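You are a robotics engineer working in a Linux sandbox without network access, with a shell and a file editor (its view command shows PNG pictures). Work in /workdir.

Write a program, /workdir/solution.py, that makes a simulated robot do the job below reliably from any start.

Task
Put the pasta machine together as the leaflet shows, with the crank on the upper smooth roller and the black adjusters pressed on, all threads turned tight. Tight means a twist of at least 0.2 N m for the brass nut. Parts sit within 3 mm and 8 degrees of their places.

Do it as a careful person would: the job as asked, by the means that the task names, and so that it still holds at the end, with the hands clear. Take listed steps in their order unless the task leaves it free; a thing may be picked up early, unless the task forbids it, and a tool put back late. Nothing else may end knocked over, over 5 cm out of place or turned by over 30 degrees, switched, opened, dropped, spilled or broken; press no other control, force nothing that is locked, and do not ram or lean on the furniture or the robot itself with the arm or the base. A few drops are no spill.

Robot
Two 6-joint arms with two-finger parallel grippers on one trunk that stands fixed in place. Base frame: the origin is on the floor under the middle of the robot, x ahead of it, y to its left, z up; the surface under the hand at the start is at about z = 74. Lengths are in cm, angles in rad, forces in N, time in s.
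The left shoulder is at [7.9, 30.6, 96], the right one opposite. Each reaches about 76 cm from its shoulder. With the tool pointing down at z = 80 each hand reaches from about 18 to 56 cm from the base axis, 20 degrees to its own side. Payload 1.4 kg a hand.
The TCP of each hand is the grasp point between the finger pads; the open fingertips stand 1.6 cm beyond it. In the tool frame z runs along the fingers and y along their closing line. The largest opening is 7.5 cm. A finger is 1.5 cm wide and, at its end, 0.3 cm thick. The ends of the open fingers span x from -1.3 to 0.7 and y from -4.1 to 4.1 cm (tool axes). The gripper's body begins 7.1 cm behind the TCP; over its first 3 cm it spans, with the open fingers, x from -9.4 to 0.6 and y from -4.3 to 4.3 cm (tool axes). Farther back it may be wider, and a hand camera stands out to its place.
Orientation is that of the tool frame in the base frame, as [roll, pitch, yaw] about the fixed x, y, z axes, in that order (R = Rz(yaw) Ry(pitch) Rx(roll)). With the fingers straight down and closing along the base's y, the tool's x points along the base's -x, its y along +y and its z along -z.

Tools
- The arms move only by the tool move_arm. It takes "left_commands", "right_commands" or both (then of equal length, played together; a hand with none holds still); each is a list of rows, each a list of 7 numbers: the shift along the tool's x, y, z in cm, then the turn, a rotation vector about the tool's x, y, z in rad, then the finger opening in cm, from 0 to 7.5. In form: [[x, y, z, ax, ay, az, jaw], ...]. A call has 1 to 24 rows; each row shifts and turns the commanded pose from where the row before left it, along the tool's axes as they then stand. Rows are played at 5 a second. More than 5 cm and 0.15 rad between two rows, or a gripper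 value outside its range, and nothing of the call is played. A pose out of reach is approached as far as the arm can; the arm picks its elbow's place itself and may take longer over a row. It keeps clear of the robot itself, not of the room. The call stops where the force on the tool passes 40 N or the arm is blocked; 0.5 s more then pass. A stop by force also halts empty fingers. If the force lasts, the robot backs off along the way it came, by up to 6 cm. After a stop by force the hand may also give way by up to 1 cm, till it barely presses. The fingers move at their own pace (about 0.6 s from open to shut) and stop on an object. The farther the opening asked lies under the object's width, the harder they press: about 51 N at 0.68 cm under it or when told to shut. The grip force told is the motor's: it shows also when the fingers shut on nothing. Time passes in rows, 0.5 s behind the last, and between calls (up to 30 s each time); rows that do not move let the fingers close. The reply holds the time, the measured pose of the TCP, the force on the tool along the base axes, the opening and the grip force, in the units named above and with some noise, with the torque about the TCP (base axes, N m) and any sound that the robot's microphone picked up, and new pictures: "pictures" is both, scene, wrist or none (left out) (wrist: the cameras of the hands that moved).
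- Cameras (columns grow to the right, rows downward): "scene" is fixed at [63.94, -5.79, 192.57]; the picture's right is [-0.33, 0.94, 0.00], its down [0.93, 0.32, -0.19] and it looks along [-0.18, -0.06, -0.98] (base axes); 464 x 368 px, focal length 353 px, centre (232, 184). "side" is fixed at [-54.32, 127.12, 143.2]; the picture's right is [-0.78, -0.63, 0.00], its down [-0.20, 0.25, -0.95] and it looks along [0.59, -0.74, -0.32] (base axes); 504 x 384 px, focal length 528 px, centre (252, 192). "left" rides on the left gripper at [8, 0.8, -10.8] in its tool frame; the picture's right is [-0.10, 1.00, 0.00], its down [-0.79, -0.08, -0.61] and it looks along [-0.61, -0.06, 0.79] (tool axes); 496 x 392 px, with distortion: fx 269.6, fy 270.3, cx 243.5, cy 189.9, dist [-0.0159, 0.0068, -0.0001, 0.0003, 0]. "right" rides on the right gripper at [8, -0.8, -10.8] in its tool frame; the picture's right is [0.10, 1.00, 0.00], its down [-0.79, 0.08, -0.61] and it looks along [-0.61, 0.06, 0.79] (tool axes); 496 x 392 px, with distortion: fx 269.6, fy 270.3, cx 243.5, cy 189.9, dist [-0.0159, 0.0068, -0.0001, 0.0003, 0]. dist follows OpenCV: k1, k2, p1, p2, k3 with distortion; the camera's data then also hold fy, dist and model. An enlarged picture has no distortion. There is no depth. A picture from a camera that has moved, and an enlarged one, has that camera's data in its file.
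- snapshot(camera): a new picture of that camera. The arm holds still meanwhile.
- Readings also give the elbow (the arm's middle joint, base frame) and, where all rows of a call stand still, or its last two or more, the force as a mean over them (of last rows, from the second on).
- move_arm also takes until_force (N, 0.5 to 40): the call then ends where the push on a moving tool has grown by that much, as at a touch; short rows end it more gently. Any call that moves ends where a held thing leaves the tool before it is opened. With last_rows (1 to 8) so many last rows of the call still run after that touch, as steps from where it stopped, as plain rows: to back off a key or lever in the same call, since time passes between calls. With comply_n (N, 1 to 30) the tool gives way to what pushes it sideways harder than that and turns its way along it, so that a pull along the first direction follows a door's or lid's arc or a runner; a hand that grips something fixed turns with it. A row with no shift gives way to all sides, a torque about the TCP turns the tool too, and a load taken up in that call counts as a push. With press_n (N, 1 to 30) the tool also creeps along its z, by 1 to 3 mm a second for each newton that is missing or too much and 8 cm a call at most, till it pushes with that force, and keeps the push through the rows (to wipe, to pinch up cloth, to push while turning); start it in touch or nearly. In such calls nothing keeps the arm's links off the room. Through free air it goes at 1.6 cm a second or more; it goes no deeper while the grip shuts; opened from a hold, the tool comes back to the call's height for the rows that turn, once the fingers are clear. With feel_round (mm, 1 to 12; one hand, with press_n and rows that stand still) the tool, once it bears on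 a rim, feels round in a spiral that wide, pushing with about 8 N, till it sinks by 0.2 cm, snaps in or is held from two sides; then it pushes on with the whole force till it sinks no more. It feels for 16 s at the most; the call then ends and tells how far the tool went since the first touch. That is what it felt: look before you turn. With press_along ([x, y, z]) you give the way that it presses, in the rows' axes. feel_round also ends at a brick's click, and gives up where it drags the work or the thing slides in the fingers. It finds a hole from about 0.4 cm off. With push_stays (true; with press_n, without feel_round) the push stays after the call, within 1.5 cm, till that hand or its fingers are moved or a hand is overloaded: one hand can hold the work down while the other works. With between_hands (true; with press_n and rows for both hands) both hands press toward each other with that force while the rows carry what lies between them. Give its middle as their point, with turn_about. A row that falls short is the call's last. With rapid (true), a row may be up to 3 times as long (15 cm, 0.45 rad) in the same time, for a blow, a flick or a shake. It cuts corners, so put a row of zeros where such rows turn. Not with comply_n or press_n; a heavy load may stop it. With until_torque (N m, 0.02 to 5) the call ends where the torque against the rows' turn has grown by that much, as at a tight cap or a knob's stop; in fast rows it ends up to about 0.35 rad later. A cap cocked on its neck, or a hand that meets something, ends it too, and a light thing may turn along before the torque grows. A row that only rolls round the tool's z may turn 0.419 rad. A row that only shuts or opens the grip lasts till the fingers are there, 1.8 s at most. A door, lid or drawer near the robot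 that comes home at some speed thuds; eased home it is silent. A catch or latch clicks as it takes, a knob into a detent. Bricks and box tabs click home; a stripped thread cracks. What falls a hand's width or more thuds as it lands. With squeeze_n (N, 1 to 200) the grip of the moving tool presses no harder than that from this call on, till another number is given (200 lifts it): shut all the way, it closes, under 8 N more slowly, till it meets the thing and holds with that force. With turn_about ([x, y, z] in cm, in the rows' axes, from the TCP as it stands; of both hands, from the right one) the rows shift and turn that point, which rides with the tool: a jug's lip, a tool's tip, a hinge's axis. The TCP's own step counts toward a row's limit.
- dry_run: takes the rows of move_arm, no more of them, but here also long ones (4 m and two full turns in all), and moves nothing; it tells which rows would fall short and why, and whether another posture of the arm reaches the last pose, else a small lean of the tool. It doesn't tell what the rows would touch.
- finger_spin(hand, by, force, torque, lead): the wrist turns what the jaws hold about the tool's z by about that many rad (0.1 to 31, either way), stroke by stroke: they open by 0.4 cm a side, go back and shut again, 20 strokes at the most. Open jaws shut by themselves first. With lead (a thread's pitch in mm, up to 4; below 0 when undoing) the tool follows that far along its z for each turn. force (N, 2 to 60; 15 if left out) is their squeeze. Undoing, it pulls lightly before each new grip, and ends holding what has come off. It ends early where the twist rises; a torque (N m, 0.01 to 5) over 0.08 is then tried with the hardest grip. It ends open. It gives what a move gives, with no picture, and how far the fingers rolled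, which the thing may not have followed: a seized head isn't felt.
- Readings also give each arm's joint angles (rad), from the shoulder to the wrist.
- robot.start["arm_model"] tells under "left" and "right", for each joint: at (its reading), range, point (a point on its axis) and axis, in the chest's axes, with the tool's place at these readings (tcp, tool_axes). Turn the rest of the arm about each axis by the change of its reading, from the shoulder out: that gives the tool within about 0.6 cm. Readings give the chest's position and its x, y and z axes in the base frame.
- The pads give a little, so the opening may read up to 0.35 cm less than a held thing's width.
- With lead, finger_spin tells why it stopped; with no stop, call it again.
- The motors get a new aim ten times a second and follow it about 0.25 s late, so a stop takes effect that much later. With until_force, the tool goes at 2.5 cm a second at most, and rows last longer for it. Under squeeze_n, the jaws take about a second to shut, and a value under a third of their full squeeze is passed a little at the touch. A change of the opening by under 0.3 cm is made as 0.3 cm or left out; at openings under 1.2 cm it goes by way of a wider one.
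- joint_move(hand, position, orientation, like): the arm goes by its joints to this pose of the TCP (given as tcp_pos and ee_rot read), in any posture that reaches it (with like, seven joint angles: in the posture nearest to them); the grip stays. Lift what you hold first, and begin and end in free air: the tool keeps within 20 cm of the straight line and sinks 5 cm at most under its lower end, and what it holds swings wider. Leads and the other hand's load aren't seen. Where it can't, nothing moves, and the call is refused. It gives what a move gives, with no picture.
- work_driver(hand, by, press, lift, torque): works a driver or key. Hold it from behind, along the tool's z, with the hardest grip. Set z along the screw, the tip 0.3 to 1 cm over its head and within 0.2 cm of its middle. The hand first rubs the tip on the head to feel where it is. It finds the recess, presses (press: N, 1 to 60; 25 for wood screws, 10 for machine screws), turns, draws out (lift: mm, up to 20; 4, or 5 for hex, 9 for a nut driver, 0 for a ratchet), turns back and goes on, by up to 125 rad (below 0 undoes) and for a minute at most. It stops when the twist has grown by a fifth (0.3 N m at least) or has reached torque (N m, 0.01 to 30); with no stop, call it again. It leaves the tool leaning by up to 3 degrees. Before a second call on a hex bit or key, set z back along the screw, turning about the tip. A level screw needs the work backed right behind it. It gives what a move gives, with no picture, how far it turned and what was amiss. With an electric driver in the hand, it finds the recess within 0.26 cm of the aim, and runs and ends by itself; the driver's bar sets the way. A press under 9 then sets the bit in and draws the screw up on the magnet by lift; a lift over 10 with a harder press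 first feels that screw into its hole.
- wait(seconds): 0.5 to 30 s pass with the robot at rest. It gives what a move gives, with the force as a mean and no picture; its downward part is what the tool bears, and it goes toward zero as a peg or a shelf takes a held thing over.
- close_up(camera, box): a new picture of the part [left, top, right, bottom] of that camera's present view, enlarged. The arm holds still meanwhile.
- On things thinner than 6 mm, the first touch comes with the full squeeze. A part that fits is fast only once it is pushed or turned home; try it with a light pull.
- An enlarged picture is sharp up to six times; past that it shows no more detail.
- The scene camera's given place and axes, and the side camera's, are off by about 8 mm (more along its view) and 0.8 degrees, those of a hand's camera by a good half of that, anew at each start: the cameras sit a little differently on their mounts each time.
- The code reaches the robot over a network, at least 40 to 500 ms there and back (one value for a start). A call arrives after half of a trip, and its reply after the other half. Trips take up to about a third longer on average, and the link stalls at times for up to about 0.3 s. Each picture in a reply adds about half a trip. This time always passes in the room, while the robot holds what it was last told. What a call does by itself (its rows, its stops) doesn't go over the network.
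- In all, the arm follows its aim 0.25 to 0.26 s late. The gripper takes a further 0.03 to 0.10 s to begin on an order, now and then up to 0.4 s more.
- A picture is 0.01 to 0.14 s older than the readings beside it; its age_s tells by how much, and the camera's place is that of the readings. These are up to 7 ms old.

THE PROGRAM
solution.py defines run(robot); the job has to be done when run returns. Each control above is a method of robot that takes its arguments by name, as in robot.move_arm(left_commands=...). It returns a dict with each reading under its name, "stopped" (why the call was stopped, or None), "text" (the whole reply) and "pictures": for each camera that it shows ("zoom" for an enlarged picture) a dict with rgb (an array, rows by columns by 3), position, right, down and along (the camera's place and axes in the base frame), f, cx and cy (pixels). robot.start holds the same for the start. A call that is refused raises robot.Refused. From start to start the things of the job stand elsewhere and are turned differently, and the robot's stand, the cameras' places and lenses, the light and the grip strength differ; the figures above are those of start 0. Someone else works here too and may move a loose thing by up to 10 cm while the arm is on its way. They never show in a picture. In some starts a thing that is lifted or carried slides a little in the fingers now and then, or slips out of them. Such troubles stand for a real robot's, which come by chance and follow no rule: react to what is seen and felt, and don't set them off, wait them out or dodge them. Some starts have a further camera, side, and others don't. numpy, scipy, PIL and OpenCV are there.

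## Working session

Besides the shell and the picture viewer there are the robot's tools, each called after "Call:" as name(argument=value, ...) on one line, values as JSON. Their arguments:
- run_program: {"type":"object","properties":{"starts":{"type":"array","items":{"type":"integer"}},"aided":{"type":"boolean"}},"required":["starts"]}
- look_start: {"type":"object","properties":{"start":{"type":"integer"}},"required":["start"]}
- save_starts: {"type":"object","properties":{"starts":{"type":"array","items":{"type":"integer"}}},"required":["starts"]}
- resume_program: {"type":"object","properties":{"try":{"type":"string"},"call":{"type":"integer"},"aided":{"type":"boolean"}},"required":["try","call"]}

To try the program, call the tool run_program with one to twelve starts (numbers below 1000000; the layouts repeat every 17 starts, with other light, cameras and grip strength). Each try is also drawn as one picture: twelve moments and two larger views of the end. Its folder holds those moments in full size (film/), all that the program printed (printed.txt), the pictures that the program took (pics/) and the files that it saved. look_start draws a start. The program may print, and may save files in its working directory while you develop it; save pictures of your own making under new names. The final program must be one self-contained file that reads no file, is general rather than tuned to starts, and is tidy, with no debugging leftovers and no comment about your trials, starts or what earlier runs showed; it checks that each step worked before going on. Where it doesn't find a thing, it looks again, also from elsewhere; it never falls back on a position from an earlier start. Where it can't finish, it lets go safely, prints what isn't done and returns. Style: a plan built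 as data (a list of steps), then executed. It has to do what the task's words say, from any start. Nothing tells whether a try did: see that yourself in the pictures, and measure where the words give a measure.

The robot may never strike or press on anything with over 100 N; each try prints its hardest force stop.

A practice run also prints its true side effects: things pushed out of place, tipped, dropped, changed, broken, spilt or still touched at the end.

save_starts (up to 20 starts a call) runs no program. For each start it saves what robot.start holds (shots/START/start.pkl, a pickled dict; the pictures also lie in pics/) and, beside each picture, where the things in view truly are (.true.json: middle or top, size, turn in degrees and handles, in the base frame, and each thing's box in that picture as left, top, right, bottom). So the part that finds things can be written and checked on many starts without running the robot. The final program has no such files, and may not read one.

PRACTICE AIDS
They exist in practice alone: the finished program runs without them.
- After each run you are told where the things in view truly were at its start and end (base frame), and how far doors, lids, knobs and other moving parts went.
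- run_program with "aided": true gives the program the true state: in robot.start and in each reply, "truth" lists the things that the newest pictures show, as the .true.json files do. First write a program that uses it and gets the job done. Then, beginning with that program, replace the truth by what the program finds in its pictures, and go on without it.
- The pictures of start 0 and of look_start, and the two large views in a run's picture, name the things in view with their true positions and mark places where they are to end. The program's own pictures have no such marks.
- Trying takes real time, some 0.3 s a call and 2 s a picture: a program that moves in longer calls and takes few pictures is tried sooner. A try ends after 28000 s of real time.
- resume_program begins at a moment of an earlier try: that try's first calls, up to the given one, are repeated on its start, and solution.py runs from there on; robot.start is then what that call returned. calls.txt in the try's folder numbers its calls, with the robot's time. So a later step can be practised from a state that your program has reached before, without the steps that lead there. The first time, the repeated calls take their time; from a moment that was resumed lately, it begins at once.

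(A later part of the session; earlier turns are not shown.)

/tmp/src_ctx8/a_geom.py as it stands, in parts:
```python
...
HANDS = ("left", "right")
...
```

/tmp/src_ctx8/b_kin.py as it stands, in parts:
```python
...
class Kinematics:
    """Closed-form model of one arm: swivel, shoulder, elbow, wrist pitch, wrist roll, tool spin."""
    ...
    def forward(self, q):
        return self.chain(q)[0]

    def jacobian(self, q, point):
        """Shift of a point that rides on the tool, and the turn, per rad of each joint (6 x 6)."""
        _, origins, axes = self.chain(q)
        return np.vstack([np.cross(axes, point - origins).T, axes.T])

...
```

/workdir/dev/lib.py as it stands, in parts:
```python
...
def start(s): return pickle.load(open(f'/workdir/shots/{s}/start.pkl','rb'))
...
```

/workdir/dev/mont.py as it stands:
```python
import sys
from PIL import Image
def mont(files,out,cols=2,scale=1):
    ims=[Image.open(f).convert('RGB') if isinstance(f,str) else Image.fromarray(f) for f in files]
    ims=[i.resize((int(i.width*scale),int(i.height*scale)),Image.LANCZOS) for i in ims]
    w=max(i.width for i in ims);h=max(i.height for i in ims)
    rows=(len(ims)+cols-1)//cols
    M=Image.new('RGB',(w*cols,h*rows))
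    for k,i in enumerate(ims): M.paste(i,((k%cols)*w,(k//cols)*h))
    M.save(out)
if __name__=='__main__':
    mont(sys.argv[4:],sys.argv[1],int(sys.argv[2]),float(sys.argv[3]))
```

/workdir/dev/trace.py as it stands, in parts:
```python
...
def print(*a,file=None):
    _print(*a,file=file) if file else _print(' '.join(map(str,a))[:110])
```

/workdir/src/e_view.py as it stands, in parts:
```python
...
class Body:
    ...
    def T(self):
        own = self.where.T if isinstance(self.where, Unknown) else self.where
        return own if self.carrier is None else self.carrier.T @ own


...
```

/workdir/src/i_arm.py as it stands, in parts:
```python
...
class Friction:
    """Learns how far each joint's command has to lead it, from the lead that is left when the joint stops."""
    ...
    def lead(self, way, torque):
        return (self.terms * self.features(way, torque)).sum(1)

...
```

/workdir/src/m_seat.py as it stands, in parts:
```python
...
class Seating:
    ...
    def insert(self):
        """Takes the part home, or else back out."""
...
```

View /tmp/m.png

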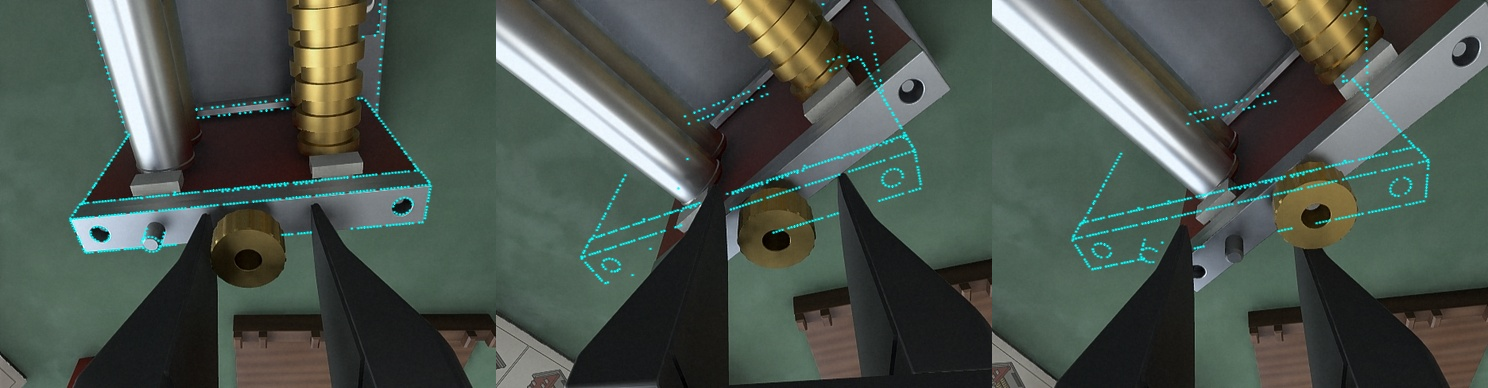

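```bash
cd /workdir; sed -n 740,774p runs/043_start61/log.txt | cut -c1-170; cat > /tmp/q.py <<'E'
import pickle,sys,numpy as np
np.set_printoptions(precision=3,suppress=True,linewidth=220)
f=open('/workdir/runs/043_start61/rec.pkl','rb'); R=[]
while True:
    try: R.append(pickle.load(f))
    except EOFError: break
idx=[i for i,r in enumerate(R) if r[0]=='sight' and abs(r[-1]-0.13)<0.01]
print(idx)
for r in R[idx[0]-34:idx[0]+1]:
    if r[0]=='friction': print('F',r[1][0],'read',r[2].round(2),'way',r[3].astype(int),'lead',(r[5]*1e3).round().astype(int),'pred',(r[6]*1e3).round().astype(int),'err',(r[8]*1e3).round().astype(int),r[9:])
    elif r[0]=='reach': print('R',r[1:])
    else: print('S')
E
python3 /tmp/q.py
```

```text
c751 p215 t1432 STEP fit the brass nut at the guard end
c753 p216 t1446 rivals [(np.float64(0.73), np.float64(0.79), 0.0, 0)]
c753 p216 t1446 thing brass nut score 0.80 [-0.32 -0.15 -0.23] turn 1.5 [ 43.31 -32.49  74.66]
c753 p216 t1446 pick right brass nut off 0.42 1.5 room 0.39 margin 0.68
c759 p217 t1456 held brass nut support 0.72 seen 101 [-0.05  0.01  0.01] [-0.11 -0.13  0.03] width 2.4
c762 p218 t1465 held brass nut support 0.71 seen 101 [-0.   -0.01  0.  ] [ 0.09 -0.1  -0.03] width 2.4
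c764 p218 t1469 put brass nut [0.23 0.68 0.63]
c771 p219 t1485 rivals [(np.float64(0.85), np.float64(1.0), 0.0, 0)]
c771 p219 t1485 thing brass nut score 0.85 [-0.27 -0.44 -0.22] turn 0.7 [37.95 25.71 74.7 ]
c771 p219 t1485 pick left brass nut off 0.55 0.7 room 0.34 margin 0.99
c779 p220 t1497 held brass nut support 0.91 seen 187 [ 0.13 -0.08 -0.08] [ 0.24  2.67 -0.48] width 2.18
c781 p221 t1500 sight left support 0.87 seen 575 strain 4.2 [-0.26  0.    0.04] [-0.04 -0.01  0.52]
c781 p221 t1500 held brass nut support 0.93 seen 147 [ 0.01 -0.01  0.01] [-0.04  0.45 -0.07] width 2.18
c781 p221 t1500 approach room [0.74 0.85] [0.34 0.34] [ 0.03 -0.59  2.03] [ 0.88 -0.44  0.87]
c782 p221 t1502   move 2.15 [-0.06 -0.65  0.  ] 0.0 -> [-0.18 -0.67  1.99] [ 0.73 -0.33  0.03] [-1.1, 0.5, -0.9]
c783 p221 t1504   move [1.55 0.25] [-0.06 -0.65  0.  ] 0.0 -> [-0.05 -0.94  1.35] [ 0.56 -0.28 -0.17] [0.3, 0.9, 13.5]
c784 p222 t1504 sight left support 0.87 seen 568 strain 0.7 [ 0.   -0.03  0.03] [-0.01 -0.06  0.02]
c784 p222 t1504 held brass nut support 0.91 seen 139 [ 0.    0.02 -0.  ] [-0.01  0.3   0.  ] width 2.18
c784 p222 t1504   in touch [-0.1  -0.93  1.26] [ 0.59 -0.58 -0.14]
c785 p222 t1506   move 2.25 [-0.1  -0.93  0.  ] 0.0 -> [-0.32 -1.21  1.37] [-0.08  0.1  -0.04] [-2.6, 0.7, -1.3]
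c786 p222 t1508   move 2.25 [-0.01  0.19 -0.  ] 0.0 -> [-0.14 -0.45  1.62] [-0.62 -0.02  0.15] [-2.6, 1.1, -0.9]
c787 p222 t1511   move [ 1.55 -0.15] [-0.01  0.19  0.  ] 0.0 -> [-0.    0.49  1.23] [ 2.03 -0.29 -0.4 ] [-0.2, 0.8, 15.9]
c788 p223 t1511 sight left support 0.88 seen 554 strain 0.7 [ 0.   -0.    0.03] [ 0.   -0.04  0.04]
c788 p223 t1511 held brass nut support 0.89 seen 138 [ 0.02  0.   -0.  ] [ 0.06  0.17 -0.  ] width 2.18
c788 p223 t1511   in touch [0.01 0.49 1.25] [ 2.11 -0.46 -0.38]
c789 p223 t1513   move 2.25 [-0.01 -0.13  0.  ] -0.0 -> [-0.24 -0.53  1.41] [-0.31  0.11 -0.26] [-1.6, 2.2, -0.7]
c790 p223 t1515   move [-0.15] [-0.01 -0.13  0.  ] -0.0 -> [-0.19 -0.49  1.3 ] [ 0.58 -0.08 -0.19] [0.1, 3.5, 16.4]
c791 p224 t1515 sight left support 0.89 seen 562 strain 0.7 [ 0.    0.02 -0.  ] [ 0.03 -0.    0.02]
c791 p224 t1515 held brass nut support 0.90 seen 137 [ 0.01 -0.   -0.01] [-0.15  0.27  0.01] width 2.18
c791 p224 t1515   in touch [-0.23 -0.49  1.26] [ 0.42 -0.33 -0.18]
c792 p224 t1517   move 2.25 [0.14 0.19 0.  ] 0.0 -> [-0.06 -0.26  1.28] [-0.63 -0.11  0.04] [-3.1, 1.7, -0.9]
c793 p224 t1519   move [-0.15] [0.14 0.19 0.  ] 0.0 -> [-0.06 -0.    0.66] [ 0.46 -0.13  0.29] [1.7, 1.6, 16.0]
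c794 p224 t1521   move -0.5299999999999999 [-0.03 -0.    0.  ] 0.0 -> [-0.06  0.01  0.67] [ 1.22 -0.61  0.3 ] [2.1, 2.3, 16.3]
c798 p225 t1526 measure brass nut support 0.91 seen 165 [-0.   -0.01  0.71] [ 0.17 -0.16 -0.  ]
c798 p225 t1526 CHECKPOINT 17 real 2131 cpu 174
[538, 539]
F l read [0.36 0.58 1.42 1.12 1.6  1.7 ] way [ 1 -1 -1  1 -1 -1] lead [ 14   4 -82  60 -10 -11] pred [ 15 -26 -42  34 -13 -11] err [  0  32 -41  27   3  -1] (4, 1)
R ('left', array([ 0.316, -0.04 , -0.279]))
S
F l read [0.36 0.62 1.41 1.13 1.6  1.7 ] way [ 0  1 -1  1  1 -1] lead [  7  53 -76  60  20  -8] pred [  5  51 -45  38  20 -11] err [  1   2 -32  23   0   3] (1, 1)
R ('left', array([ 0.338, -0.179,  0.699]))
F l read [0.36 0.62 1.41 1.13 1.6  1.7 ] way [ 1  1 -1  1  0  1] lead [ 13  54 -79  62   7  20] pred [ 14  53 -49  42   4  18] err [  0   1 -31  21   3   3] (1, 1)
R ('left', array([ 0.409, -0.078,  0.698]))
F l read [0.36 0.59 1.44 1.1  1.59 1.7 ] way [ 1 -1  1 -1 -1  1] lead [ 12   5 -51  32  -4  22] pred [ 13 -20   6 -11 -11  20] err [ -2  26 -59  46   9   2] (23, 1)
F l read [0.35 0.61 1.42 1.13 1.6  1.71] way [-1  1 -1  1  1  1] lead [ -2  61 -85  61  24  19] pred [ -5  50 -50  43  20  21] err [  3  12 -36  18   5  -2] (1, 1)
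R ('left', array([ 0.457, -0.212,  0.413]))
F l read [0.36 0.62 1.41 1.13 1.61 1.7 ] way [ 1  1 -1  1  1 -1] lead [ 14  59 -82  60  21 -12] pred [ 12  54 -52  47  24 -11] err [  2   5 -31  13  -2  -2] (1, 1)
R ('left', array([ 0.457, -0.29 ,  0.59 ]))
F l read [0.36 0.6  1.43 1.1  1.61 1.7 ] way [ 1 -1  1 -1  1  1] lead [ 14  -2 -46  28  19  28] pred [ 13 -15   4  -9  22  19] err [  2  14 -52  40  -3   9] (23, 1)
F l read [0.36 0.62 1.41 1.13 1.6  1.71] way [ 1  1 -1  1 -1  1] lead [ 13  59 -81  63 -10  14] pred [ 14  55 -53  49  -8  23] err [ -1   4 -29  14  -2  -9] (1, 1)
R ('left', array([ 0.401, -0.158,  0.575]))
F l read [0.36 0.62 1.41 1.13 1.6  1.7 ] way [ 0  1 -1  1 -1 -1] lead [  7  59 -84  63 -10 -12] pred [  5  58 -55  52 -10 -13] err [  2   1 -29  11   0   1] (1, 1)
R ('left', array([ 0.524, -0.255,  0.688]))
F l read [0.36 0.61 1.44 1.1  1.6  1.7 ] way [ 1 -1  1 -1  1  1] lead [ 12  -1 -51  34  19  24] pred [13 -7  2 -7 19 18] err [  0   8 -56  44   0   7] (23, 1)
S
F l read [0.36 0.63 1.4  1.14 1.6  1.71] way [ 0  1 -1  1  0  1] lead [  5  51 -76  59   5  21] pred [  4  55 -55  52   4  23] err [  1  -4 -22   7   1  -3] (4, 1)
R ('left', array([ 0.442, -0.189,  0.708]))
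F l read [0.36 0.62 1.4  1.14 1.6  1.7 ] way [ 1 -1 -1  1  1 -1] lead [ 12  -6 -78  63  18 -15] pred [ 12  -4 -59  58  18 -13] err [  0  -2 -20   5   0  -2] (1, 1)
R ('left', array([ 0.433, -0.146,  0.562]))
F l read [0.36 0.61 1.43 1.1  1.6  1.7 ] way [ 1 -1  1 -1  1  1] lead [ 13  -1 -43  27  20  29] pred [12 -5  1 -6 18 21] err [  1   4 -46  36   2   9] (23, 1)
F l read [0.36 0.62 1.41 1.14 1.6  1.71] way [ 1  1 -1  1  1  1] lead [ 13  52 -81  61  22  22] pred [ 12  48 -60  56  20  25] err [  1   4 -22   5   2  -2] (4, 1)
R ('left', array([ 0.457, -0.177,  0.377]))
F l read [0.36 0.62 1.41 1.14 1.6  1.7 ] way [ 1  1 -1  1  1 -1] lead [ 14  55 -82  59  23 -10] pred [ 13  51 -62  60  21 -15] err [  1   4 -21  -1   2   5] (1, 1)
R ('left', array([ 0.587, -0.215,  0.356]))
F l read [0.36 0.61 1.43 1.11 1.59 1.7 ] way [ 1 -1  1 -1 -1  1] lead [ 13   0 -44  25  -4  27] pred [ 13  -6   0  -5 -13  22] err [  0   6 -46  32  10   5] (23, 1)
F l read [0.36 0.62 1.41 1.13 1.6  1.71] way [ 0  1 -1  1  1  1] lead [  5  57 -85  63  25  21] pred [  4  51 -61  54  22  26] err [  2   7 -24   9   4  -4] (4, 1)
R ('left', array([ 0.384, -0.146,  0.321]))
F l read [0.36 0.62 1.41 1.13 1.61 1.7 ] way [ 1  1 -1  1  1 -1] lead [ 11  60 -84  62  21 -14] pred [ 13  56 -63  57  24 -12] err [ -1   3 -21   6  -3  -2] (1, 1)
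R ('left', array([ 0.423, -0.15 ,  0.404]))
F l read [0.39 0.61 1.44 1.1  1.62 1.48] way [ 1 -1  1 -1  1  1] lead [-13   2 -49  32   6 249] pred [12 -4 -1 -3 22 22] err [-31   6 -49  37 -17 232] (23, 1)
S
```

```bash
cd /workdir; cat > dev/t_fric.py <<'E'
import pickle,sys,numpy as np
np.set_printoptions(precision=3,suppress=True,linewidth=220)
def recs(run):
    f=open(run+'/rec.pkl','rb'); R=[]
    while True:
        try: R.append(pickle.load(f))
        except Exception: break
    return R
if __name__=='__main__':
  for run in sys.argv[1:]:
    R=recs(run); print(run)
    for h in 'lr':
        F=[r for r in R if r[0]=='friction' and r[1][0]==h]
        print(' ',h,' '.join('%d'%(np.abs(r[5]-r[6])[r[3]!=0].max(initial=0)*1e3) for r in F))
E
python3 dev/t_fric.py runs/043_start61 runs/043_start58 runs/043_start59; grep -E "TEXT" runs/043_start61/log.txt | cut -c1-220
```

```text
runs/043_start61
  l 6 5 9 15 3 9 23 8 7 10 8 2 8 7 3 3 12 13 11 11 3 15 11 11 7 6 4 5 7 13 11 5 3 5 3 21 12 8 13 9 7 7 9 7 3 13 19 5 9 7 9 5 7 4 16 24 14 7 22 15 7 14 10 13 11 5 7 2 4 7 3 5 4 4 19 13 9 4 23 5 12 5 8 7 12 12 21 34 11 5 6 7 17 28 5 4 35 19 6 12 7 8 6 5 3 4 5 6 6 6 7 3 2 4 6 8 11 11 9 5 5 3 6 4 4 7 7 3 7 3 2 22 11 2 11 7 11 8 5 7 3 4 10 8 6 7 4 10 5 11 5 3 7 5 3 8 31 13 5 5 8 7 10 80 153 47 21 50 45 34 32 32 29 25 26 24 57 29 44 41 41 42 42 39 31 30 56 34 29 49 27 28 53 21 19 44 21 20 44 23 20 227 241 240 40 6 11 6 6 10 3 6 3 7 5 3 7 9 8 10 12 5 5 5 10 6 4 11 16 7 3 1 5 10 9 2 6 6 14 10 15 27 5
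  r 3 8 4 12 3 6 11 6 6 4 12 7 23 14 10 5 10 18 9 10 4 5 4 5 7 5 6 7 9 2 6 2 9 5 6 5 13 29 25 20 8 5 6 10 11 4 11 5 7 5 18 12 8 17 7 8 9 6 6 2 6 5 11 13 8 11 7 2 12 13 7 6 7 28 29 17 21 13 23 9 20 15 5 19 14 14 13 6 9 4 5 3 5 19 15 9 9 6 6 20 4 14 12 11 7 6 3 7 19 13 4 10 4 11 12 11 10 14 13 4 5 10 17 4 5 13 7 7 5 13 25 4 14 13 14 7 4
runs/043_start58
  l 11 15 5 4 7 6 10 6 16 8 3 7 16 2 6 4 2 6 7 16 21 5 7 4 6 18 4 4 1 9 12 8 4 5 9 8 9 6 11 10 8 7 10 3 8 4 6 5 5 15 9 13 4 6 9 6 7 5 4 7 9 10 4 10 4 4 3 9 4 6 2 16 2 9 17 6 11 10 18 5 4 7 4 2 3 6 4 2 9 2 9 7 10 14 9 9 12 12 13 27 35 24 21 19 21 17 5 50 23 27 15 25 30 7 6 12 14 9 18 9 5 12 16 8 14 17 18 3 6 4 9 8 5 7 10 8 11 5 3 10 8 35 6 10
  r 9 7 26 24 11 4 8 5 4 7 2 6 2 6 5 7 7 12 12 12 6 21 13 10 2 2 7 14 4 7 8 5 10 5 3 6 6 16 6 14 16 13 3 7 11 4 3 4 7 4 6 3 4 3 6 5 2 3 8 5 4 6 2 4 5 5 3 5 5 5 7 1 3 4 12 13 18 11 5 7 4 11 5 3 8 11 5 9 6 4 3 8 3 1 2 5 5 9 13 4 3 14 3 8 4 9 4 6 15 7 8 3 6 6 2 9 3 6 6 5 11 5 12 14 27 16 15 5 2 5 12 8 26 13 7 5 5 2 18 5 9 12 8 2 10 5 29 19 12 4 3 9 7 15 15 8 12 16 26 27 21 7 2 4 12 12 7 11 8 12 29
runs/043_start59
  l 5 4 6 3 7 10 14 9 11 4 6 10 13 14 8 5 7 3 7 6 11 7 3 15 6 4 6 8 4 1 3 4 5 10 10 21 3 8 5 5 11 14 3 13 10 5 6 14 7 5 6 7 11 15 10 13 7 4 4 19 8 9 8 5
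  r 13 15 7 5 11 14 13 5 9 5 4 6 6 16 16 5 6 8 12 10 8 6 6 7 4 6 9 6 6 4 7 18 6 2 9 1 4 6 4 7 5 4 7 15 6 6 7 11 9 10 4 10 7 15 5 6 4 3 10 30 15 6 2 1 10 8 7 4 6 1 1 4 8 7
c277 p98 t512 TEXT ['heard: thud', 'stopped in row 7 (left hand): the held thing left the tool; the commanded pose is now the measured one'] 'thud'
c860 p233 t1651 TEXT ['stopped in row 2 (left hand): the held thing left the tool; the commanded pose is now the measured one'] None
```

```bash
cd /workdir; cat > /tmp/q.py <<'E'
import sys; sys.path.insert(0,'/workdir/dev')
from t_fric import *
R=recs('/workdir/runs/043_start61')
i=next(i for i,r in enumerate(R) if r[0]=='friction' and r[1][0]=='l' and np.abs(r[5]-r[6])[r[3]!=0].max(initial=0)>0.07)
for r in R[i-12:i+22]:
    if r[0]=='friction': print('F',r[1][0],'read',r[2].round(2),'way',r[3].astype(int),'lead',(r[5]*1e3).round().astype(int),'pred',(r[6]*1e3).round().astype(int),'err',(r[8]*1e3).round().astype(int),r[9:])
    elif r[0]=='reach': print('R',r[1:])
    else: print('S', r[1] and r[1][0], '%.2f'%r[-1])
E
python3 /tmp/q.py;  awk '/STEP fit the top bar at the guard/{p=1} p' runs/043_start61/log.txt | cut -c1-170 | head -40
```

```text
S left 0.73
F l read [0.54 0.07 2.26 0.1  1.85 0.24] way [-1 -1  1  1 -1 -1] lead [ -5  -6 -22  57 -15 -14] pred [ -3  -4  10  56  -9 -13] err [ -3  -2 -33   1  -7  -2] (7, 1)
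F l read [0.57 0.08 2.24 0.08 1.87 0.26] way [ 1 -1 -1  1  1  1] lead [ 12   0 -68  62  17  17] pred [ 11  -6 -55  57  21  15] err [  1   6 -14   5  -3   1] (6, 1)
F l read [0.53 0.11 2.21 0.08 1.84 0.25] way [-1 -1 -1  1 -1 -1] lead [  0  -3 -60  62  -8 -17] pred [ -5  -2 -57  61 -14 -14] err [ 7 -2 -2  2  7 -3] (5, 1)
S left 0.71
S left 0.72
F l read [0.55 0.09 2.22 0.1  1.84 0.25] way [ 1 -1 -1  1 -1  1] lead [ 17  -2 -63  60  -7  20] pred [ 11  -3 -59  61  -9  16] err [ 6  1 -4 -1  3  4] (6, 1)
F l read [0.56 0.12 2.18 0.11 1.85 0.27] way [ 1 -1 -1  1 -1  1] lead [ 13  -5 -60  60  -9  12] pred [ 15  -3 -62  60  -8  20] err [-1 -1  2  0  0 -8] (5, 1)
F l read [0.53 0.1  2.2  0.11 1.84 0.24] way [-1 -1 -1  1 -1 -1] lead [ -3  -2 -56  52 -12 -15] pred [ -3  -5 -60  60  -9 -16] err [-1  3  4 -8 -3  1] (6, 1)
S left 0.32
S left 0.74
F l read [0.56 0.1  2.22 0.1  1.85 0.25] way [ 1 -1 -1  1  1  1] lead [ 11  -2 -66  60  19  14] pred [ 13  -3 -56  53  18  15] err [ -2   0 -10   7   2  -1] (6, 1)
F l read [1.21 1.25 0.64 0.84 2.27 1.  ] way [ 1  1 -1  1  1  1] lead [  -3   92 -138   89    8   10] pred [ 12  39 -58  49  20  14] err [-20  56 -83  42 -11  -5] (16, 1)
F l read [1.17 1.32 0.64 0.76 2.28 0.94] way [-1  1 -1  1  1 -1] lead [  -9  115 -185  102    8  -14] pred [ -7  39 -32  29   9 -16] err [  -2   80 -157   79    0    1] (7, 1)
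F l read [ 1.03 -0.38  2.06  1.36  1.61 -0.01] way [-1 -1  1  1 -1 -1] lead [-15  28 -35  43 -24 -27] pred [ -8 -11  12  24 -17 -14] err [ -7  43 -49  20  -8 -13] (16, 1)
F r read [-0.69 -0.26  1.96  1.36  1.61  0.03] way [-1  1 -1 -1 -1 -1] lead [-10  11 -22 -21 -16 -16] pred [-13  12 -21 -19 -14 -15] err [ 3 -1 -2 -2 -2 -1] (7, 1)
S None 0.90
F r read [-0.18 -0.26  1.95  1.36  1.6   0.02] way [ 1 -1 -1 -1 -1 -1] lead [  4 -18 -13 -17  -5  -3] pred [  6 -15 -22 -21 -15 -16] err [-2 -4  9  3 11 13] (7, 1)
F l read [ 1.2   0.78  1.49  1.01  2.49 -0.55] way [ 1  1 -1 -1  1 -1] lead [  2  34 -46  -1  13 -39] pred [  7  28 -25 -19  17 -26] err [ -6   6 -22  21  -4 -12] (12, 2)
S left 0.81
F l read [0.03 0.63 1.4  1.26 0.92 0.96] way [-1  1  1 -1 -1  1] lead [  8  44 -39  22  -6  27] pred [ -8  33  11  -9 -18  16] err [ 22  12 -52  31  12  11] (30, 2)
S left 0.80
F l read [-0.21 -0.29  2.    1.32  1.59 -0.05] way [-1 -1  1  1  1 -1] lead [ 26  16 -37  50  35  12] pred [ -2 -12   8  19  16 -16] err [ 34  31 -47  33  18  32] (12, 1)
F r read [ 0.35  0.86  0.89  1.39  1.01 -0.83] way [ 1  1 -1  1 -1 -1] lead [  8  22 -13  18 -16 -20] pred [  5  29 -13  19  -6  -6] err [  4  -7   1  -1 -10 -14] (15, 2)
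S right 0.58
S right 0.72
F r read [ 1.23  0.21  1.96  0.57  2.24 -1.09] way [ 1 -1  1 -1  1 -1] lead [  9 -24  12 -19  20 -12] pred [  8 -23  14 -21  14 -19] err [ 1 -1 -2  2  6  7] (15, 2)
S right 0.79
F r read [ 0.2   1.08  1.11  0.27  1.05 -0.56] way [-1  1  1 -1 -1  1] lead [  0  28  14 -18 -18  12] pred [ -6  32  12 -21 -14  15] err [ 9 -4  2  3 -4 -2] (17, 2)
F r read [ 0.21  1.14  0.91  0.53  1.11 -0.63] way [ 1  1 -1  1  1 -1] lead [  8  31 -21  27  17 -12] pred [  6  29 -21  20  15 -14] err [2 2 0 8 3 3] (4, 2)
F r read [ 0.24  1.27  0.73  0.58  1.14 -0.6 ] way [ 1  1 -1  1  1  1] lead [ 9 18  8  6 14 17] pred [  8  32 -21  27  17  13] err [  1 -14  29 -21  -4   4] (5, 1)
R ('right', array([-0.097,  0.099,  0.085]))
F r read [ 0.26  1.38  0.56  0.62  1.14 -0.58] way [ 1  1 -1  1  1  1] lead [ 9 16 12  3 16 17] pred [  8  24 -17  18  14  17] err [  1  -8  30 -16   3   0] (5, 1)
R ('right', array([-0.232, -0.069, -0.383]))
c452 p146 t850 STEP fit the top bar at the guard end
c455 p147 t859 rivals [(np.float64(0.82), np.float64(0.92), 0.0, 0), (np.float64(0.68), np.float64(0.94), 0.0, 0)]
c455 p147 t859 thing top bar score 0.85 [ 0.41 -0.2  -0.83] turn 1.3 [67.37 -6.97 74.99]
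c455 p147 t859 pick right top bar off 1.01 1.3 room -0.87 margin 0.39
c459 p148 t872 rivals [(np.float64(0.9), np.float64(0.99), 0.0, 0), (np.float64(0.82), np.float64(1.0), 0.0, 0)]
c459 p148 t872 thing top bar score 0.90 [-0.04 -0.08  0.82] turn 4.0 [ 38.14 -22.16  76.7 ]
c459 p148 t872 pick left top bar off 0.86 4.0 room 1.06 margin 0.20
c467 p149 t885 held top bar support 0.83 seen 113 [-0.05 -0.06  0.02] [-0.56 -0.16  0.14] width 1.54
c469 p150 t890 sight left support 0.75 seen 197 strain 3.2 [ 0.05 -0.08  0.04] [-0.12 -0.09 -0.08]
c469 p150 t890 sight left support 0.80 seen 198 strain 0.7 [-0.02 -0.08  0.07] [-0.1  -0.26 -0.09]
c469 p150 t890 held top bar support 0.92 seen 99 [-0.01 -0.   -0.01] [ 0.   -0.17  0.08] width 1.54
c469 p150 t890 approach room [0.02 0.33] [0.76 0.8 ] [-0.16  0.09  3.32] [ 0.13 -0.21  0.01]
c470 p150 t893   move [2.7 1. ] [0. 0. 0.] 0.0 -> [0.17 1.18 2.59] [ 2.91 -0.79  0.5 ] [-1.0, 0.8, 4.7]
c471 p151 t893 sight left support 0.75 seen 146 strain 0.4 [0.01 0.01 0.01] [ 0.01 -0.03  0.02]
c471 p151 t893 sight left support 0.78 seen 147 strain 0.1 [-0.03  0.03  0.03] [-0.04 -0.1   0.01]
c471 p151 t893 held top bar support 0.81 seen 93 [ 0.01 -0.04 -0.09] [ 0.04 -0.22  0.07] width 1.54
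c471 p151 t893   in touch [0.22 1.59 2.59] [ 3.15 -0.74  0.45]
c472 p151 t896   move 3.4 [0.22 1.59 0.  ] 0.0 -> [0.31 1.49 3.19] [-0.09 -0.06  0.1 ] [0.0, 1.0, -2.9]
c473 p151 t898   move 3.6927374485273976 [-0.14 -1.    0.  ] -0.0 -> [-0.25 -0.71  3.85] [ 0.23 -0.38  0.25] [1.3, -1.1, -1.5]
c474 p151 t900   move 3.0999999999999996 [0. 0. 0.] 0.0 -> [ 0.14 -0.33  2.78] [-0.5   0.05 -0.19] [-1.8, 1.7, -0.5]
c475 p151 t903   move [2.7 1. ] [-0.14 -1.    0.  ] -0.0 -> [ 0.15 -0.    2.53] [ 3.32 -0.57  0.28] [-2.5, 1.9, 3.7]
c476 p152 t903 sight left support 0.73 seen 170 strain 0.0 [-0.01 -0.   -0.  ] [-0.    0.01 -0.01]
c476 p152 t903 sight left support 0.78 seen 173 strain 0.2 [-0.14  0.03  0.02] [-0.08 -0.03 -0.02]
c476 p152 t903 held top bar support 0.68 seen 100 [-0.02  0.02 -0.03] [ 0.15 -0.18  0.16] width 1.54
c476 p152 t903   in touch [0.14 0.27 2.53] [ 3.5  -0.54  0.05]
c477 p152 t905   move 3.4 [-0.23 -1.    0.  ] 0.0 -> [-0.23 -1.15  3.25] [-0.01 -0.01 -0.13] [-0.1, -0.6, -2.0]
c478 p152 t908   move [2.7 1. ] [-0.23 -1.    0.  ] 0.0 -> [0.06 0.1  2.5 ] [ 3.43 -0.8   0.46] [-1.8, 0.8, 4.7]
c479 p153 t908 sight left support 0.72 seen 179 strain 0.1 [-0.    0.    0.01] [-0.01 -0.01  0.01]
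c479 p153 t908 sight left support 0.76 seen 177 strain 0.3 [-0.11  0.05  0.03] [-0.09 -0.08 -0.07]
c479 p153 t908 held top bar support 0.64 seen 100 [-0.02  0.01 -0.02] [ 0.05 -0.15  0.08] width 1.54
c479 p153 t908   in touch [0.05 0.33 2.5 ] [ 3.59 -0.77  0.38]
c480 p153 t911   move 3.4 [-0.22 -0.9   0.  ] 0.0 -> [-0.33 -0.83  3.63] [ 0.5  -0.13  0.13] [-0.3, -0.1, -3.0]
c481 p153 t914   move [2.7 1. ] [-0.22 -0.9   0.  ] 0.0 -> [0.17 0.1  2.48] [ 3.12 -1.13  0.04] [-0.6, 1.4, 4.7]
c482 p154 t914 sight left support 0.72 seen 182 strain 0.5 [0.   0.01 0.01] [ 0.   -0.03  0.02]
c482 p154 t914 sight left support 0.74 seen 186 strain 0.3 [-0.09  0.04  0.04] [-0.08 -0.12  0.03]
c482 p154 t914 held top bar support 0.65 seen 106 [-0.02  0.03 -0.02] [ 0.19 -0.21  0.22] width 1.51
c482 p154 t914   in touch [0.14 0.31 2.49] [ 3.34 -1.08 -0.24]
c483 p154 t916   move 3.4 [-0.43 -1.03  0.  ] -0.0 -> [-0.48 -0.96  3.31] [-0.15  0.34 -0.11] [0.2, -0.2, -2.1]
c484 p154 t919   move [2.7 1. ] [-0.43 -1.03  0.  ] -0.0 -> [-0.05  0.05  2.49] [ 3.2  -1.11  0.03] [-1.3, 1.5, 4.3]
c485 p154 t921   move 3.4 [-0.26 -1.11  0.  ] 0.0 -> [-0.23 -1.08  3.46] [ 0.08 -0.11  0.11] [0.4, 0.6, -2.2]
```

```bash
cd /workdir; sed -i 's/R\[i-12:i+22\]/R[i-150:i-40]/' /tmp/q.py; python3 /tmp/q.py | grep -vE "^S|^F r|'right" | cut -c1-170 | head -60
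```

```text
F l read [ 0.29  1.22  0.88  0.53  0.86 -0.88] way [ 1  1 -1  1 -1 -1] lead [ 10  38 -46  34 -15 -15] pred [  7  35 -33  25 -15 -15] err [  3   4 -13   9   0   0] (5, 1)
R ('left', array([ 0.04 , -0.167,  0.135]))
F l read [ 0.32  1.29  0.79  0.53  0.87 -0.85] way [ 1  1 -1  1  1  1] lead [ 10  44 -49  35  21  13] pred [ 10  38 -37  33  19  16] err [  1   6 -13   2   2  -4] (5, 1)
R ('left', array([ 0.188, -0.073,  0.025]))
F l read [ 0.32  1.31  0.75  0.54  0.88 -0.86] way [ 1  1 -1  1  1 -1] lead [ 10  29 -21  18  20 -13] pred [ 10  43 -42  34  21 -15] err [  0 -15  22 -17  -1   3] (1, 1)
R ('left', array([ 0.041, -0.018,  0.317]))
F l read [ 0.32  1.28  0.69  0.64  0.88 -0.86] way [ 0 -1 -1  1  0  0] lead [  4 -55  -2   7   1   0] pred [  2 -33 -36  30   2   0] err [  3 -23  35 -24  -1   0] (6, 2)
F l read [1.   0.4  1.94 0.13 2.18 0.57] way [ 1  1  1 -1  1  1] lead [  6  25   3 -12  20  16] pred [  9  29  14 -20  18  14] err [ -3  -3 -12   8   1   2] (16, 2)
F l read [0.98 0.42 1.91 0.14 2.17 0.56] way [-1 -1 -1  1 -1 -1] lead [ -9 -27 -29  20 -18 -17] pred [ -7 -25 -23  22 -19 -16] err [-1 -3 -6 -2  1 -2] (5, 1)
F l read [1.01 0.36 1.95 0.15 2.18 0.58] way [ 1 -1  1  1  1  1] lead [  7 -26   8  17  16   9] pred [  6 -26   4  20  19  16] err [ 1  0  4 -3 -3 -7] (7, 1)
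F l read [-0.19 -0.28  1.96  1.34  1.6  -0.03] way [-1 -1  1  1 -1 -1] lead [  0  -9   6  20 -18  -9] pred [ -8 -16   7  13 -17 -17] err [11  7 -1  8 -2  8] (16, 1)
F l read [1.27 1.12 1.04 0.48 2.41 1.01] way [ 1  1  1 -1  1  1] lead [  0  41 -12  -7  20   7] pred [  7  31   6 -19  18  16] err [-10  11 -18  12   2  -9] (24, 2)
F l read [1.22 1.24 0.8  0.64 2.36 0.96] way [-1  1 -1  1 -1 -1] lead [ -9  44 -52  35 -19 -16] pred [ -7  42 -24  20 -19 -16] err [ -2   3 -29  16   0  -1] (5, 1)
R ('left', array([ 0.238, -0.296,  0.652]))
F l read [1.22 1.25 0.77 0.67 2.36 0.96] way [-1  1 -1  1  0  0] lead [ -8  40 -37  28   1  -1] pred [ -9  44 -32  34   0  -2] err [ 1 -4 -5 -6  1  1] (1, 1)
R ('left', array([ 0.088, -0.335,  0.472]))
F l read [1.22 1.25 0.76 0.66 2.36 0.96] way [ 1 -1 -1 -1  0  0] lead [  6 -38 -32 -16  -1  -4] pred [  4 -34 -37 -13   0  -2] err [ 2 -4  4 -3  0 -2] (1, 1)
R ('left', array([-0.075, -0.069,  0.123]))
F l read [1.19 1.3  0.72 0.62 2.34 0.93] way [-1  1 -1 -1 -1 -1] lead [ -7  54 -68   5 -13 -19] pred [ -8  40 -33 -16 -19 -16] err [  1  15 -36  22   7  -3] (5, 1)
R ('left', array([ 0.122, -0.142,  0.204]))
F l read [1.2  1.31 0.7  0.63 2.35 0.92] way [ 1  1 -1  1  1 -1] lead [  6  48 -50  47  21 -15] pred [  6  44 -34  28  19 -19] err [  1   3 -16  22   3   4] (1, 1)
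R ('left', array([-0.047,  0.081,  0.18 ]))
F l read [1.19 1.27 0.66 0.72 2.35 0.92] way [ 0 -1 -1  1  0  0] lead [  1 -32 -33  28   5   0] pred [ -1 -38 -39  33   3  -2] err [ 2  7  7 -5  2  1] (6, 2)
F l read [ 0.53  0.16  2.24 -0.1   1.84  0.2 ] way [-1  1  1 -1 -1 -1] lead [ -1  25   3  -4  -9 -14] pred [ -7  32  11 -16 -14 -16] err [ 8 -7 -8 13  7  1] (17, 2)
F l read [ 0.54  0.1   2.27 -0.07  1.85  0.22] way [ 1 -1  1  1  1  1] lead [ 14 -23  11  26  22  14] pred [  7 -20   4  25  17  16] err [ 7 -3  7  1  6 -2] (7, 1)
F l read [ 0.55  0.09  2.3  -0.09  1.86  0.22] way [-1 -1 -1  1 -1  1] lead [ -3 -21 -34  33 -10  14] pred [ -3 -23 -25  26 -11  14] err [-1  2 -9  7  1  1] (5, 1)
F l read [ 0.55  0.09  2.29 -0.08  1.86  0.22] way [-1 -1 -1  1 -1  1] lead [ -1 -15 -37  37 -11  15] pred [ -3 -21 -34  31 -10  14] err [ 3  7 -4  6  0  1] (5, 1)
F l read [ 0.55  0.09  2.3  -0.06  1.86  0.22] way [-1 -1 -1  1  0  1] lead [ -2 -22 -32  33   3  20] pred [ -2 -17 -36  35   5  15] err [ 0 -5  4 -2 -1  5] (5, 1)
F l read [ 0.56  0.08  2.3  -0.06  1.87  0.24] way [ 1 -1 -1  1  1  1] lead [ 11 -20 -32  33  19  15] pred [ 12 -21 -33  34  21  18] err [-1  0  1  0 -1 -3] (5, 1)
F l read [ 0.55  0.09  2.29 -0.07  1.86  0.23] way [-1 -1 -1  1 -1 -1] lead [ -7 -21 -33  38 -14 -18] pred [ -2 -21 -32  33 -12 -15] err [-6 -1 -1  5 -3 -4] (5, 1)
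F l read [ 0.56  0.06  2.31 -0.05  1.87  0.24] way [ 1 -1 -1  1  1  1] lead [ 10 -18 -33  32  18  13] pred [ 11 -21 -33  37  19  16] err [-1  3 -1 -5 -1 -3] (6, 1)
F l read [ 0.55  0.08  2.3  -0.06  1.86  0.24] way [-1 -1 -1  1 -1  1] lead [ -4 -22 -36  39 -14  12] pred [ -5 -19 -33  32 -14  13] err [ 1 -3 -3  7  0 -1] (5, 1)
F l read [ 0.54  0.07  2.3  -0.06  1.85  0.22] way [-1 -1 -1  1 -1 -1] lead [ -2 -19 -33  36  -8 -11] pred [ -4 -21 -35  37 -14 -17] err [ 4  2  2 -1  8  6] (5, 1)
F l read [ 0.57  0.06  2.32 -0.05  1.87  0.24] way [ 1 -1 -1  1  1  1] lead [ 10 -22 -37  42  18  12] pred [ 10 -19 -33  36  18  13] err [ 0 -3 -4  6  0 -1] (6, 1)
F l read [ 0.55  0.08  2.29 -0.05  1.87  0.24] way [-1 -1 -1  1 -1 -1] lead [ -8 -23 -34  37 -17 -20] pred [ -3 -22 -36  40 -11 -12] err [-6 -1  2 -3 -7 -8] (5, 1)
F l read [ 0.55  0.06  2.32 -0.05  1.86  0.23] way [ 1 -1 -1  1  1  1] lead [ 12 -18 -34  38  21  14] pred [  9 -22 -35  38  18  12] err [3 4 0 1 4 2] (6, 1)
F l read [ 0.57  0.07  2.31 -0.04  1.88  0.25] way [ 1 -1 -1  1  1  1] lead [ 10 -22 -34  38  18  12] pred [ 11 -19 -34  38  20  14] err [-1 -3  1  0 -2 -1] (5, 1)
F l read [ 0.54  0.08  2.3  -0.05  1.86  0.23] way [-1 -1 -1  1 -1 -1] lead [ -6 -22 -38  41 -15 -17] pred [ -7 -21 -33  37 -17 -18] err [ 2 -1 -5  3  3  0] (5, 1)
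F l read [ 0.57  0.05  2.32 -0.05  1.87  0.24] way [ 1 -1 -1  1  0  1] lead [  8 -22 -39  47   1  12] pred [ 10 -22 -37  40   2  13] err [-2 -1 -2  7  0 -1] (6, 1)
F l read [ 0.57  0.07  2.28 -0.03  1.88  0.24] way [ 1 -1 -1  1  1 -1] lead [  7 -18 -30  36  12 -16] pred [  9 -22 -39  44  18 -17] err [-1  5  9 -8 -5  1] (5, 1)
F l read [ 0.55  0.05  2.32 -0.05  1.86  0.24] way [-1 -1 -1  1 -1 -1] lead [ -4 -14 -43  48 -14 -19] pred [ -6 -18 -31  37 -16 -16] err [  2   5 -12  11   3  -3] (6, 1)
F l read [ 0.57  0.06  2.31 -0.02  1.88  0.25] way [ 1 -1 -1  1  1  1] lead [ 10 -16 -32  29  16  13] pred [  7 -14 -35  40  14  13] err [  2  -2   3 -12   2   0] (5, 1)
F l read [ 0.55  0.07  2.31 -0.05  1.87  0.23] way [-1 -1 -1  1 -1 -1] lead [ -5 -15 -42  38 -14 -16] pred [ -5 -16 -32  33 -14 -18] err [ -1   2 -10   6   1   2] (5, 1)
F l read [ 0.56  0.04  2.34 -0.05  1.87  0.24] way [ 1 -1 -1  1 -1  1] lead [ 10 -16 -41  41 -14  15] pred [  9 -15 -36  37 -14  13] err [ 1 -1 -6  3  0  2] (6, 1)
F l read [ 0.57  0.06  2.3  -0.03  1.88  0.25] way [ 1 -1 -1  1  1  1] lead [  9 -17 -37  35  16  12] pred [ 10 -16 -40  40  16  15] err [ 0 -1  4 -5  1 -2] (5, 1)
F l read [ 0.55  0.06  2.31 -0.04  1.86  0.23] way [-1 -1 -1  1 -1 -1] lead [ -6 -15 -40  39 -14 -15] pred [ -6 -17 -37  35 -15 -16] err [ 0  2 -3  4  2  1] (5, 1)
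F l read [ 0.58  0.04  2.33 -0.04  1.88  0.25] way [ 1 -1 -1  1  1  1] lead [ 10 -14 -44  45  18  12] pred [  9 -15 -40  38  16  13] err [ 1  1 -5  7  3 -1] (6, 1)
F l read [ 0.57  0.08  2.29 -0.04  1.88  0.24] way [-1 -1 -1  1 -1 -1] lead [-10 -13 -47  45 -17 -16] pred [ -6 -15 -43  43 -14 -15] err [-4  2 -4  2 -2 -1] (5, 1)
F l read [ 0.55  0.06  2.31 -0.03  1.86  0.24] way [-1 -1 -1  1 -1 -1] lead [ -8 -17 -42  48 -16 -19] pred [ -9 -13 -46  45 -16 -16] err [ 1 -5  4  3  1 -4] (6, 1)
F l read [ 0.58  0.05  2.3  -0.02  1.89  0.25] way [ 1 -1 -1  1  1  1] lead [ 10 -13 -39  40  17  12] pred [ 10 -17 -43  47  18  13] err [ 0  4  4 -7 -1 -2] (5, 1)
F l read [ 0.55  0.08  2.29 -0.03  1.86  0.23] way [-1 -1 -1  1 -1 -1] lead [ -7 -14 -46  44 -14 -17] pred [ -8 -14 -39  41 -16 -18] err [ 1  0 -7  3  4  1] (5, 1)
F l read [ 0.57  0.04  2.32 -0.02  1.87  0.24] way [ 1 -1 -1  1  1  1] lead [  9 -17 -42  45  16  14] pred [  9 -13 -43  43  17  12] err [ 0 -4  2  2  0  2] (6, 1)
F l read [ 0.57  0.07  2.29 -0.02  1.88  0.25] way [ 1 -1 -1  1  1  1] lead [  7 -10 -49  46  16  10] pred [  9 -17 -42  44  16  14] err [-1  7 -8  2  0 -3] (5, 1)
F l read [ 0.54  0.07  2.3  -0.02  1.86  0.23] way [-1 -1 -1  1 -1 -1] lead [ -4 -10 -47  42 -11 -16] pred [ -7 -11 -45  46 -15 -17] err [ 3  1 -3 -4  5  1] (5, 1)
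F l read [ 0.57  0.06  2.3  -0.01  1.88  0.25] way [ 1 -1 -1  1  1  1] lead [ 10 -10 -48  43  17  14] pred [  8 -10 -47  42  16  12] err [ 2  0 -1  1  3  2] (6, 1)
F l read [ 0.56  0.09  2.27 -0.03  1.87  0.24] way [-1  1  1 -1 -1 -1] lead [ -5  32  -9   3 -11 -19] pred [ -5  20  13 -18 -12 -16] err [  0  12 -23  21   2  -3] (4, 2)
F l read [0.56 0.06 2.28 0.02 1.87 0.24] way [ 1 -1  1  1 -1  1] lead [ 12  -9  -7  41 -12  15] pred [  9 -12   4  41 -12  14] err [  3   3 -12   0   0   2] (5, 1)
F l read [ 0.55  0.07  2.28 -0.    1.87  0.24] way [-1 -1 -1  1 -1 -1] lead [ -8 -11 -44  40 -15 -21] pred [ -6 -10 -43  41 -12 -18] err [-2 -1 -1  0 -3 -3] (5, 1)
F l read [ 0.56  0.08  2.28 -0.01  1.87  0.24] way [ 1 -1 -1  1  1  1] lead [  8  -8 -54  52  16  13] pred [ 11 -11 -43  40  17  15] err [ -3   2 -10  12  -1  -2] (5, 1)
F l read [ 0.54  0.07  2.28 -0.    1.85  0.22] way [-1 -1 -1  1 -1 -1] lead [ -2  -8 -45  39  -7 -13] pred [ -7  -9 -45  42 -14 -20] err [ 6  1  0 -3  9  7] (5, 1)
```

```bash
cd /workdir; cat > /tmp/q.py <<'E'
import sys; sys.path.insert(0,'/workdir/dev')
from lib import *
from t_fric import recs
for run in sys.argv[1:]:
  R=recs('/workdir/runs/'+run); print(run)
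  for h in HANDS:
    kin=Kinematics(start(0),h); fr=Friction()
    F=[r for r in R if r[0]=='friction' and r[1]==h]
    D=[]
    for r in F:
        res=r[5]-fr.lead(r[3],r[4]); T=kin.forward(r[2]); D.append(kin.jacobian(r[2],T[:3,3])@res)
    D=np.array(D); print(h)
    for k in range(0,len(D),16): print('   ',k,np.median(D[k:k+16],0)[:3].round(2),(np.median(D[k:k+16],0)[3:]*1e3).round())
E
cd dev; python3 /tmp/q.py 043_start61 043_start58
```

```text
043_start61
left
    0 [ 0.1  -0.02  0.09] [-3. -4. -1.]
    16 [ 0.08 -0.12  0.05] [-1. -2.  1.]
    32 [ 0.14 -0.02  0.12] [ 1. -5.  2.]
    48 [ 0.11 -0.01  0.24] [-0. -6.  0.]
    64 [ 0.13 -0.07  0.13] [-1. -1. -1.]
    80 [ 0.25 -0.29  0.25] [-3. -8. -1.]
    96 [ 0.24 -0.24  0.45] [ 0. -6. -1.]
    112 [ 0.31 -0.23  0.5 ] [ 0. -3. -2.]
    128 [ 0.47 -0.32  0.44] [ 3.  1. -2.]
    144 [ 0.49 -0.4   0.46] [ 6.  3. -1.]
    160 [ 0.41 -0.26  0.48] [11.  7. -2.]
    176 [ 0.5  -0.41  0.34] [ 9.  6. -2.]
    192 [ 0.52 -0.3   0.43] [ 5. -0.  2.]
    208 [ 0.13 -0.11  0.16] [-4. -6. -0.]
    224 [ 0.17 -0.03  0.18] [-4. -7. -3.]
    240 [ 0.08 -0.02  0.05] [-1.  2. -2.]
right
    0 [0.06 0.06 0.12] [ 3. -2.  0.]
    16 [0.23 0.18 0.16] [ 5. -5. -2.]
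    32 [ 0.19 -0.07  0.06] [ 1. -4. -0.]
    48 [ 0.11 -0.01  0.05] [ 1. -5. -0.]
    64 [-0.05  0.11  0.13] [ 2. -3.  0.]
    80 [ 0.08 -0.05  0.02] [-1. -0. -2.]
    96 [ 0.11 -0.02  0.28] [ 1. -7. -3.]
    112 [-0.03 -0.    0.18] [-0. -6. -0.]
    128 [-0.08 -0.04  0.15] [-2. -4.  0.]
043_start58
left
    0 [ 0.07 -0.07  0.06] [-4. -5.  1.]
    16 [ 0.1  -0.06  0.14] [-2. -2. -1.]
    32 [ 0.15 -0.01  0.19] [ 1. -0. -1.]
    48 [0.19 0.05 0.21] [ 1. -3. -1.]
    64 [0.14 0.01 0.36] [-3. -6. -1.]
    80 [ 0.15 -0.08  0.54] [ -2. -10.   3.]
    96 [ 0.47 -0.15  0.32] [ 0. -6. -2.]
    112 [0.41 0.01 0.2 ] [ 1. -3.  0.]
    128 [0.38 0.05 0.33] [ 5. -5. -4.]
right
    0 [-0.01  0.03  0.09] [ 6. -5. -2.]
    16 [ 0.   -0.08  0.12] [-1. -8. -1.]
    32 [0.08 0.05 0.15] [ 2. -5.  1.]
    48 [0.25 0.   0.1 ] [ 1. -7.  1.]
    64 [ 0.13 -0.09  0.05] [ 2. -4. -1.]
    80 [ 0.26 -0.02  0.09] [ 1. -8.  2.]
    96 [ 0.1  -0.01  0.26] [ 1. -9.  3.]
    112 [0.21 0.12 0.28] [ 3. -9.  4.]
    128 [ 0.4  0.1 -0.1] [ -4. -11.   1.]
    144 [ 0.28  0.11 -0.06] [ -2. -10.   3.]
    160 [ 0.28  0.19 -0.01] [ 2. -9.  2.]
```

```bash
cd /workdir/runs/043_start61/ov; ls | grep -E "^04(69|7|8|9).*held.*jpg" | head; python3 /workdir/dev/mont.py /tmp/m.png 3 1.0 0469_held.jpg 0471_held.jpg 0476_held.jpg 0482_held.jpg 0469_machine.jpg 0482_machine.jpg
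```

```text
0469_held.jpg
0471_held.jpg
0476_held.jpg
0479_held.jpg
0482_held.jpg
0489_held.jpg
0496_held.jpg
```

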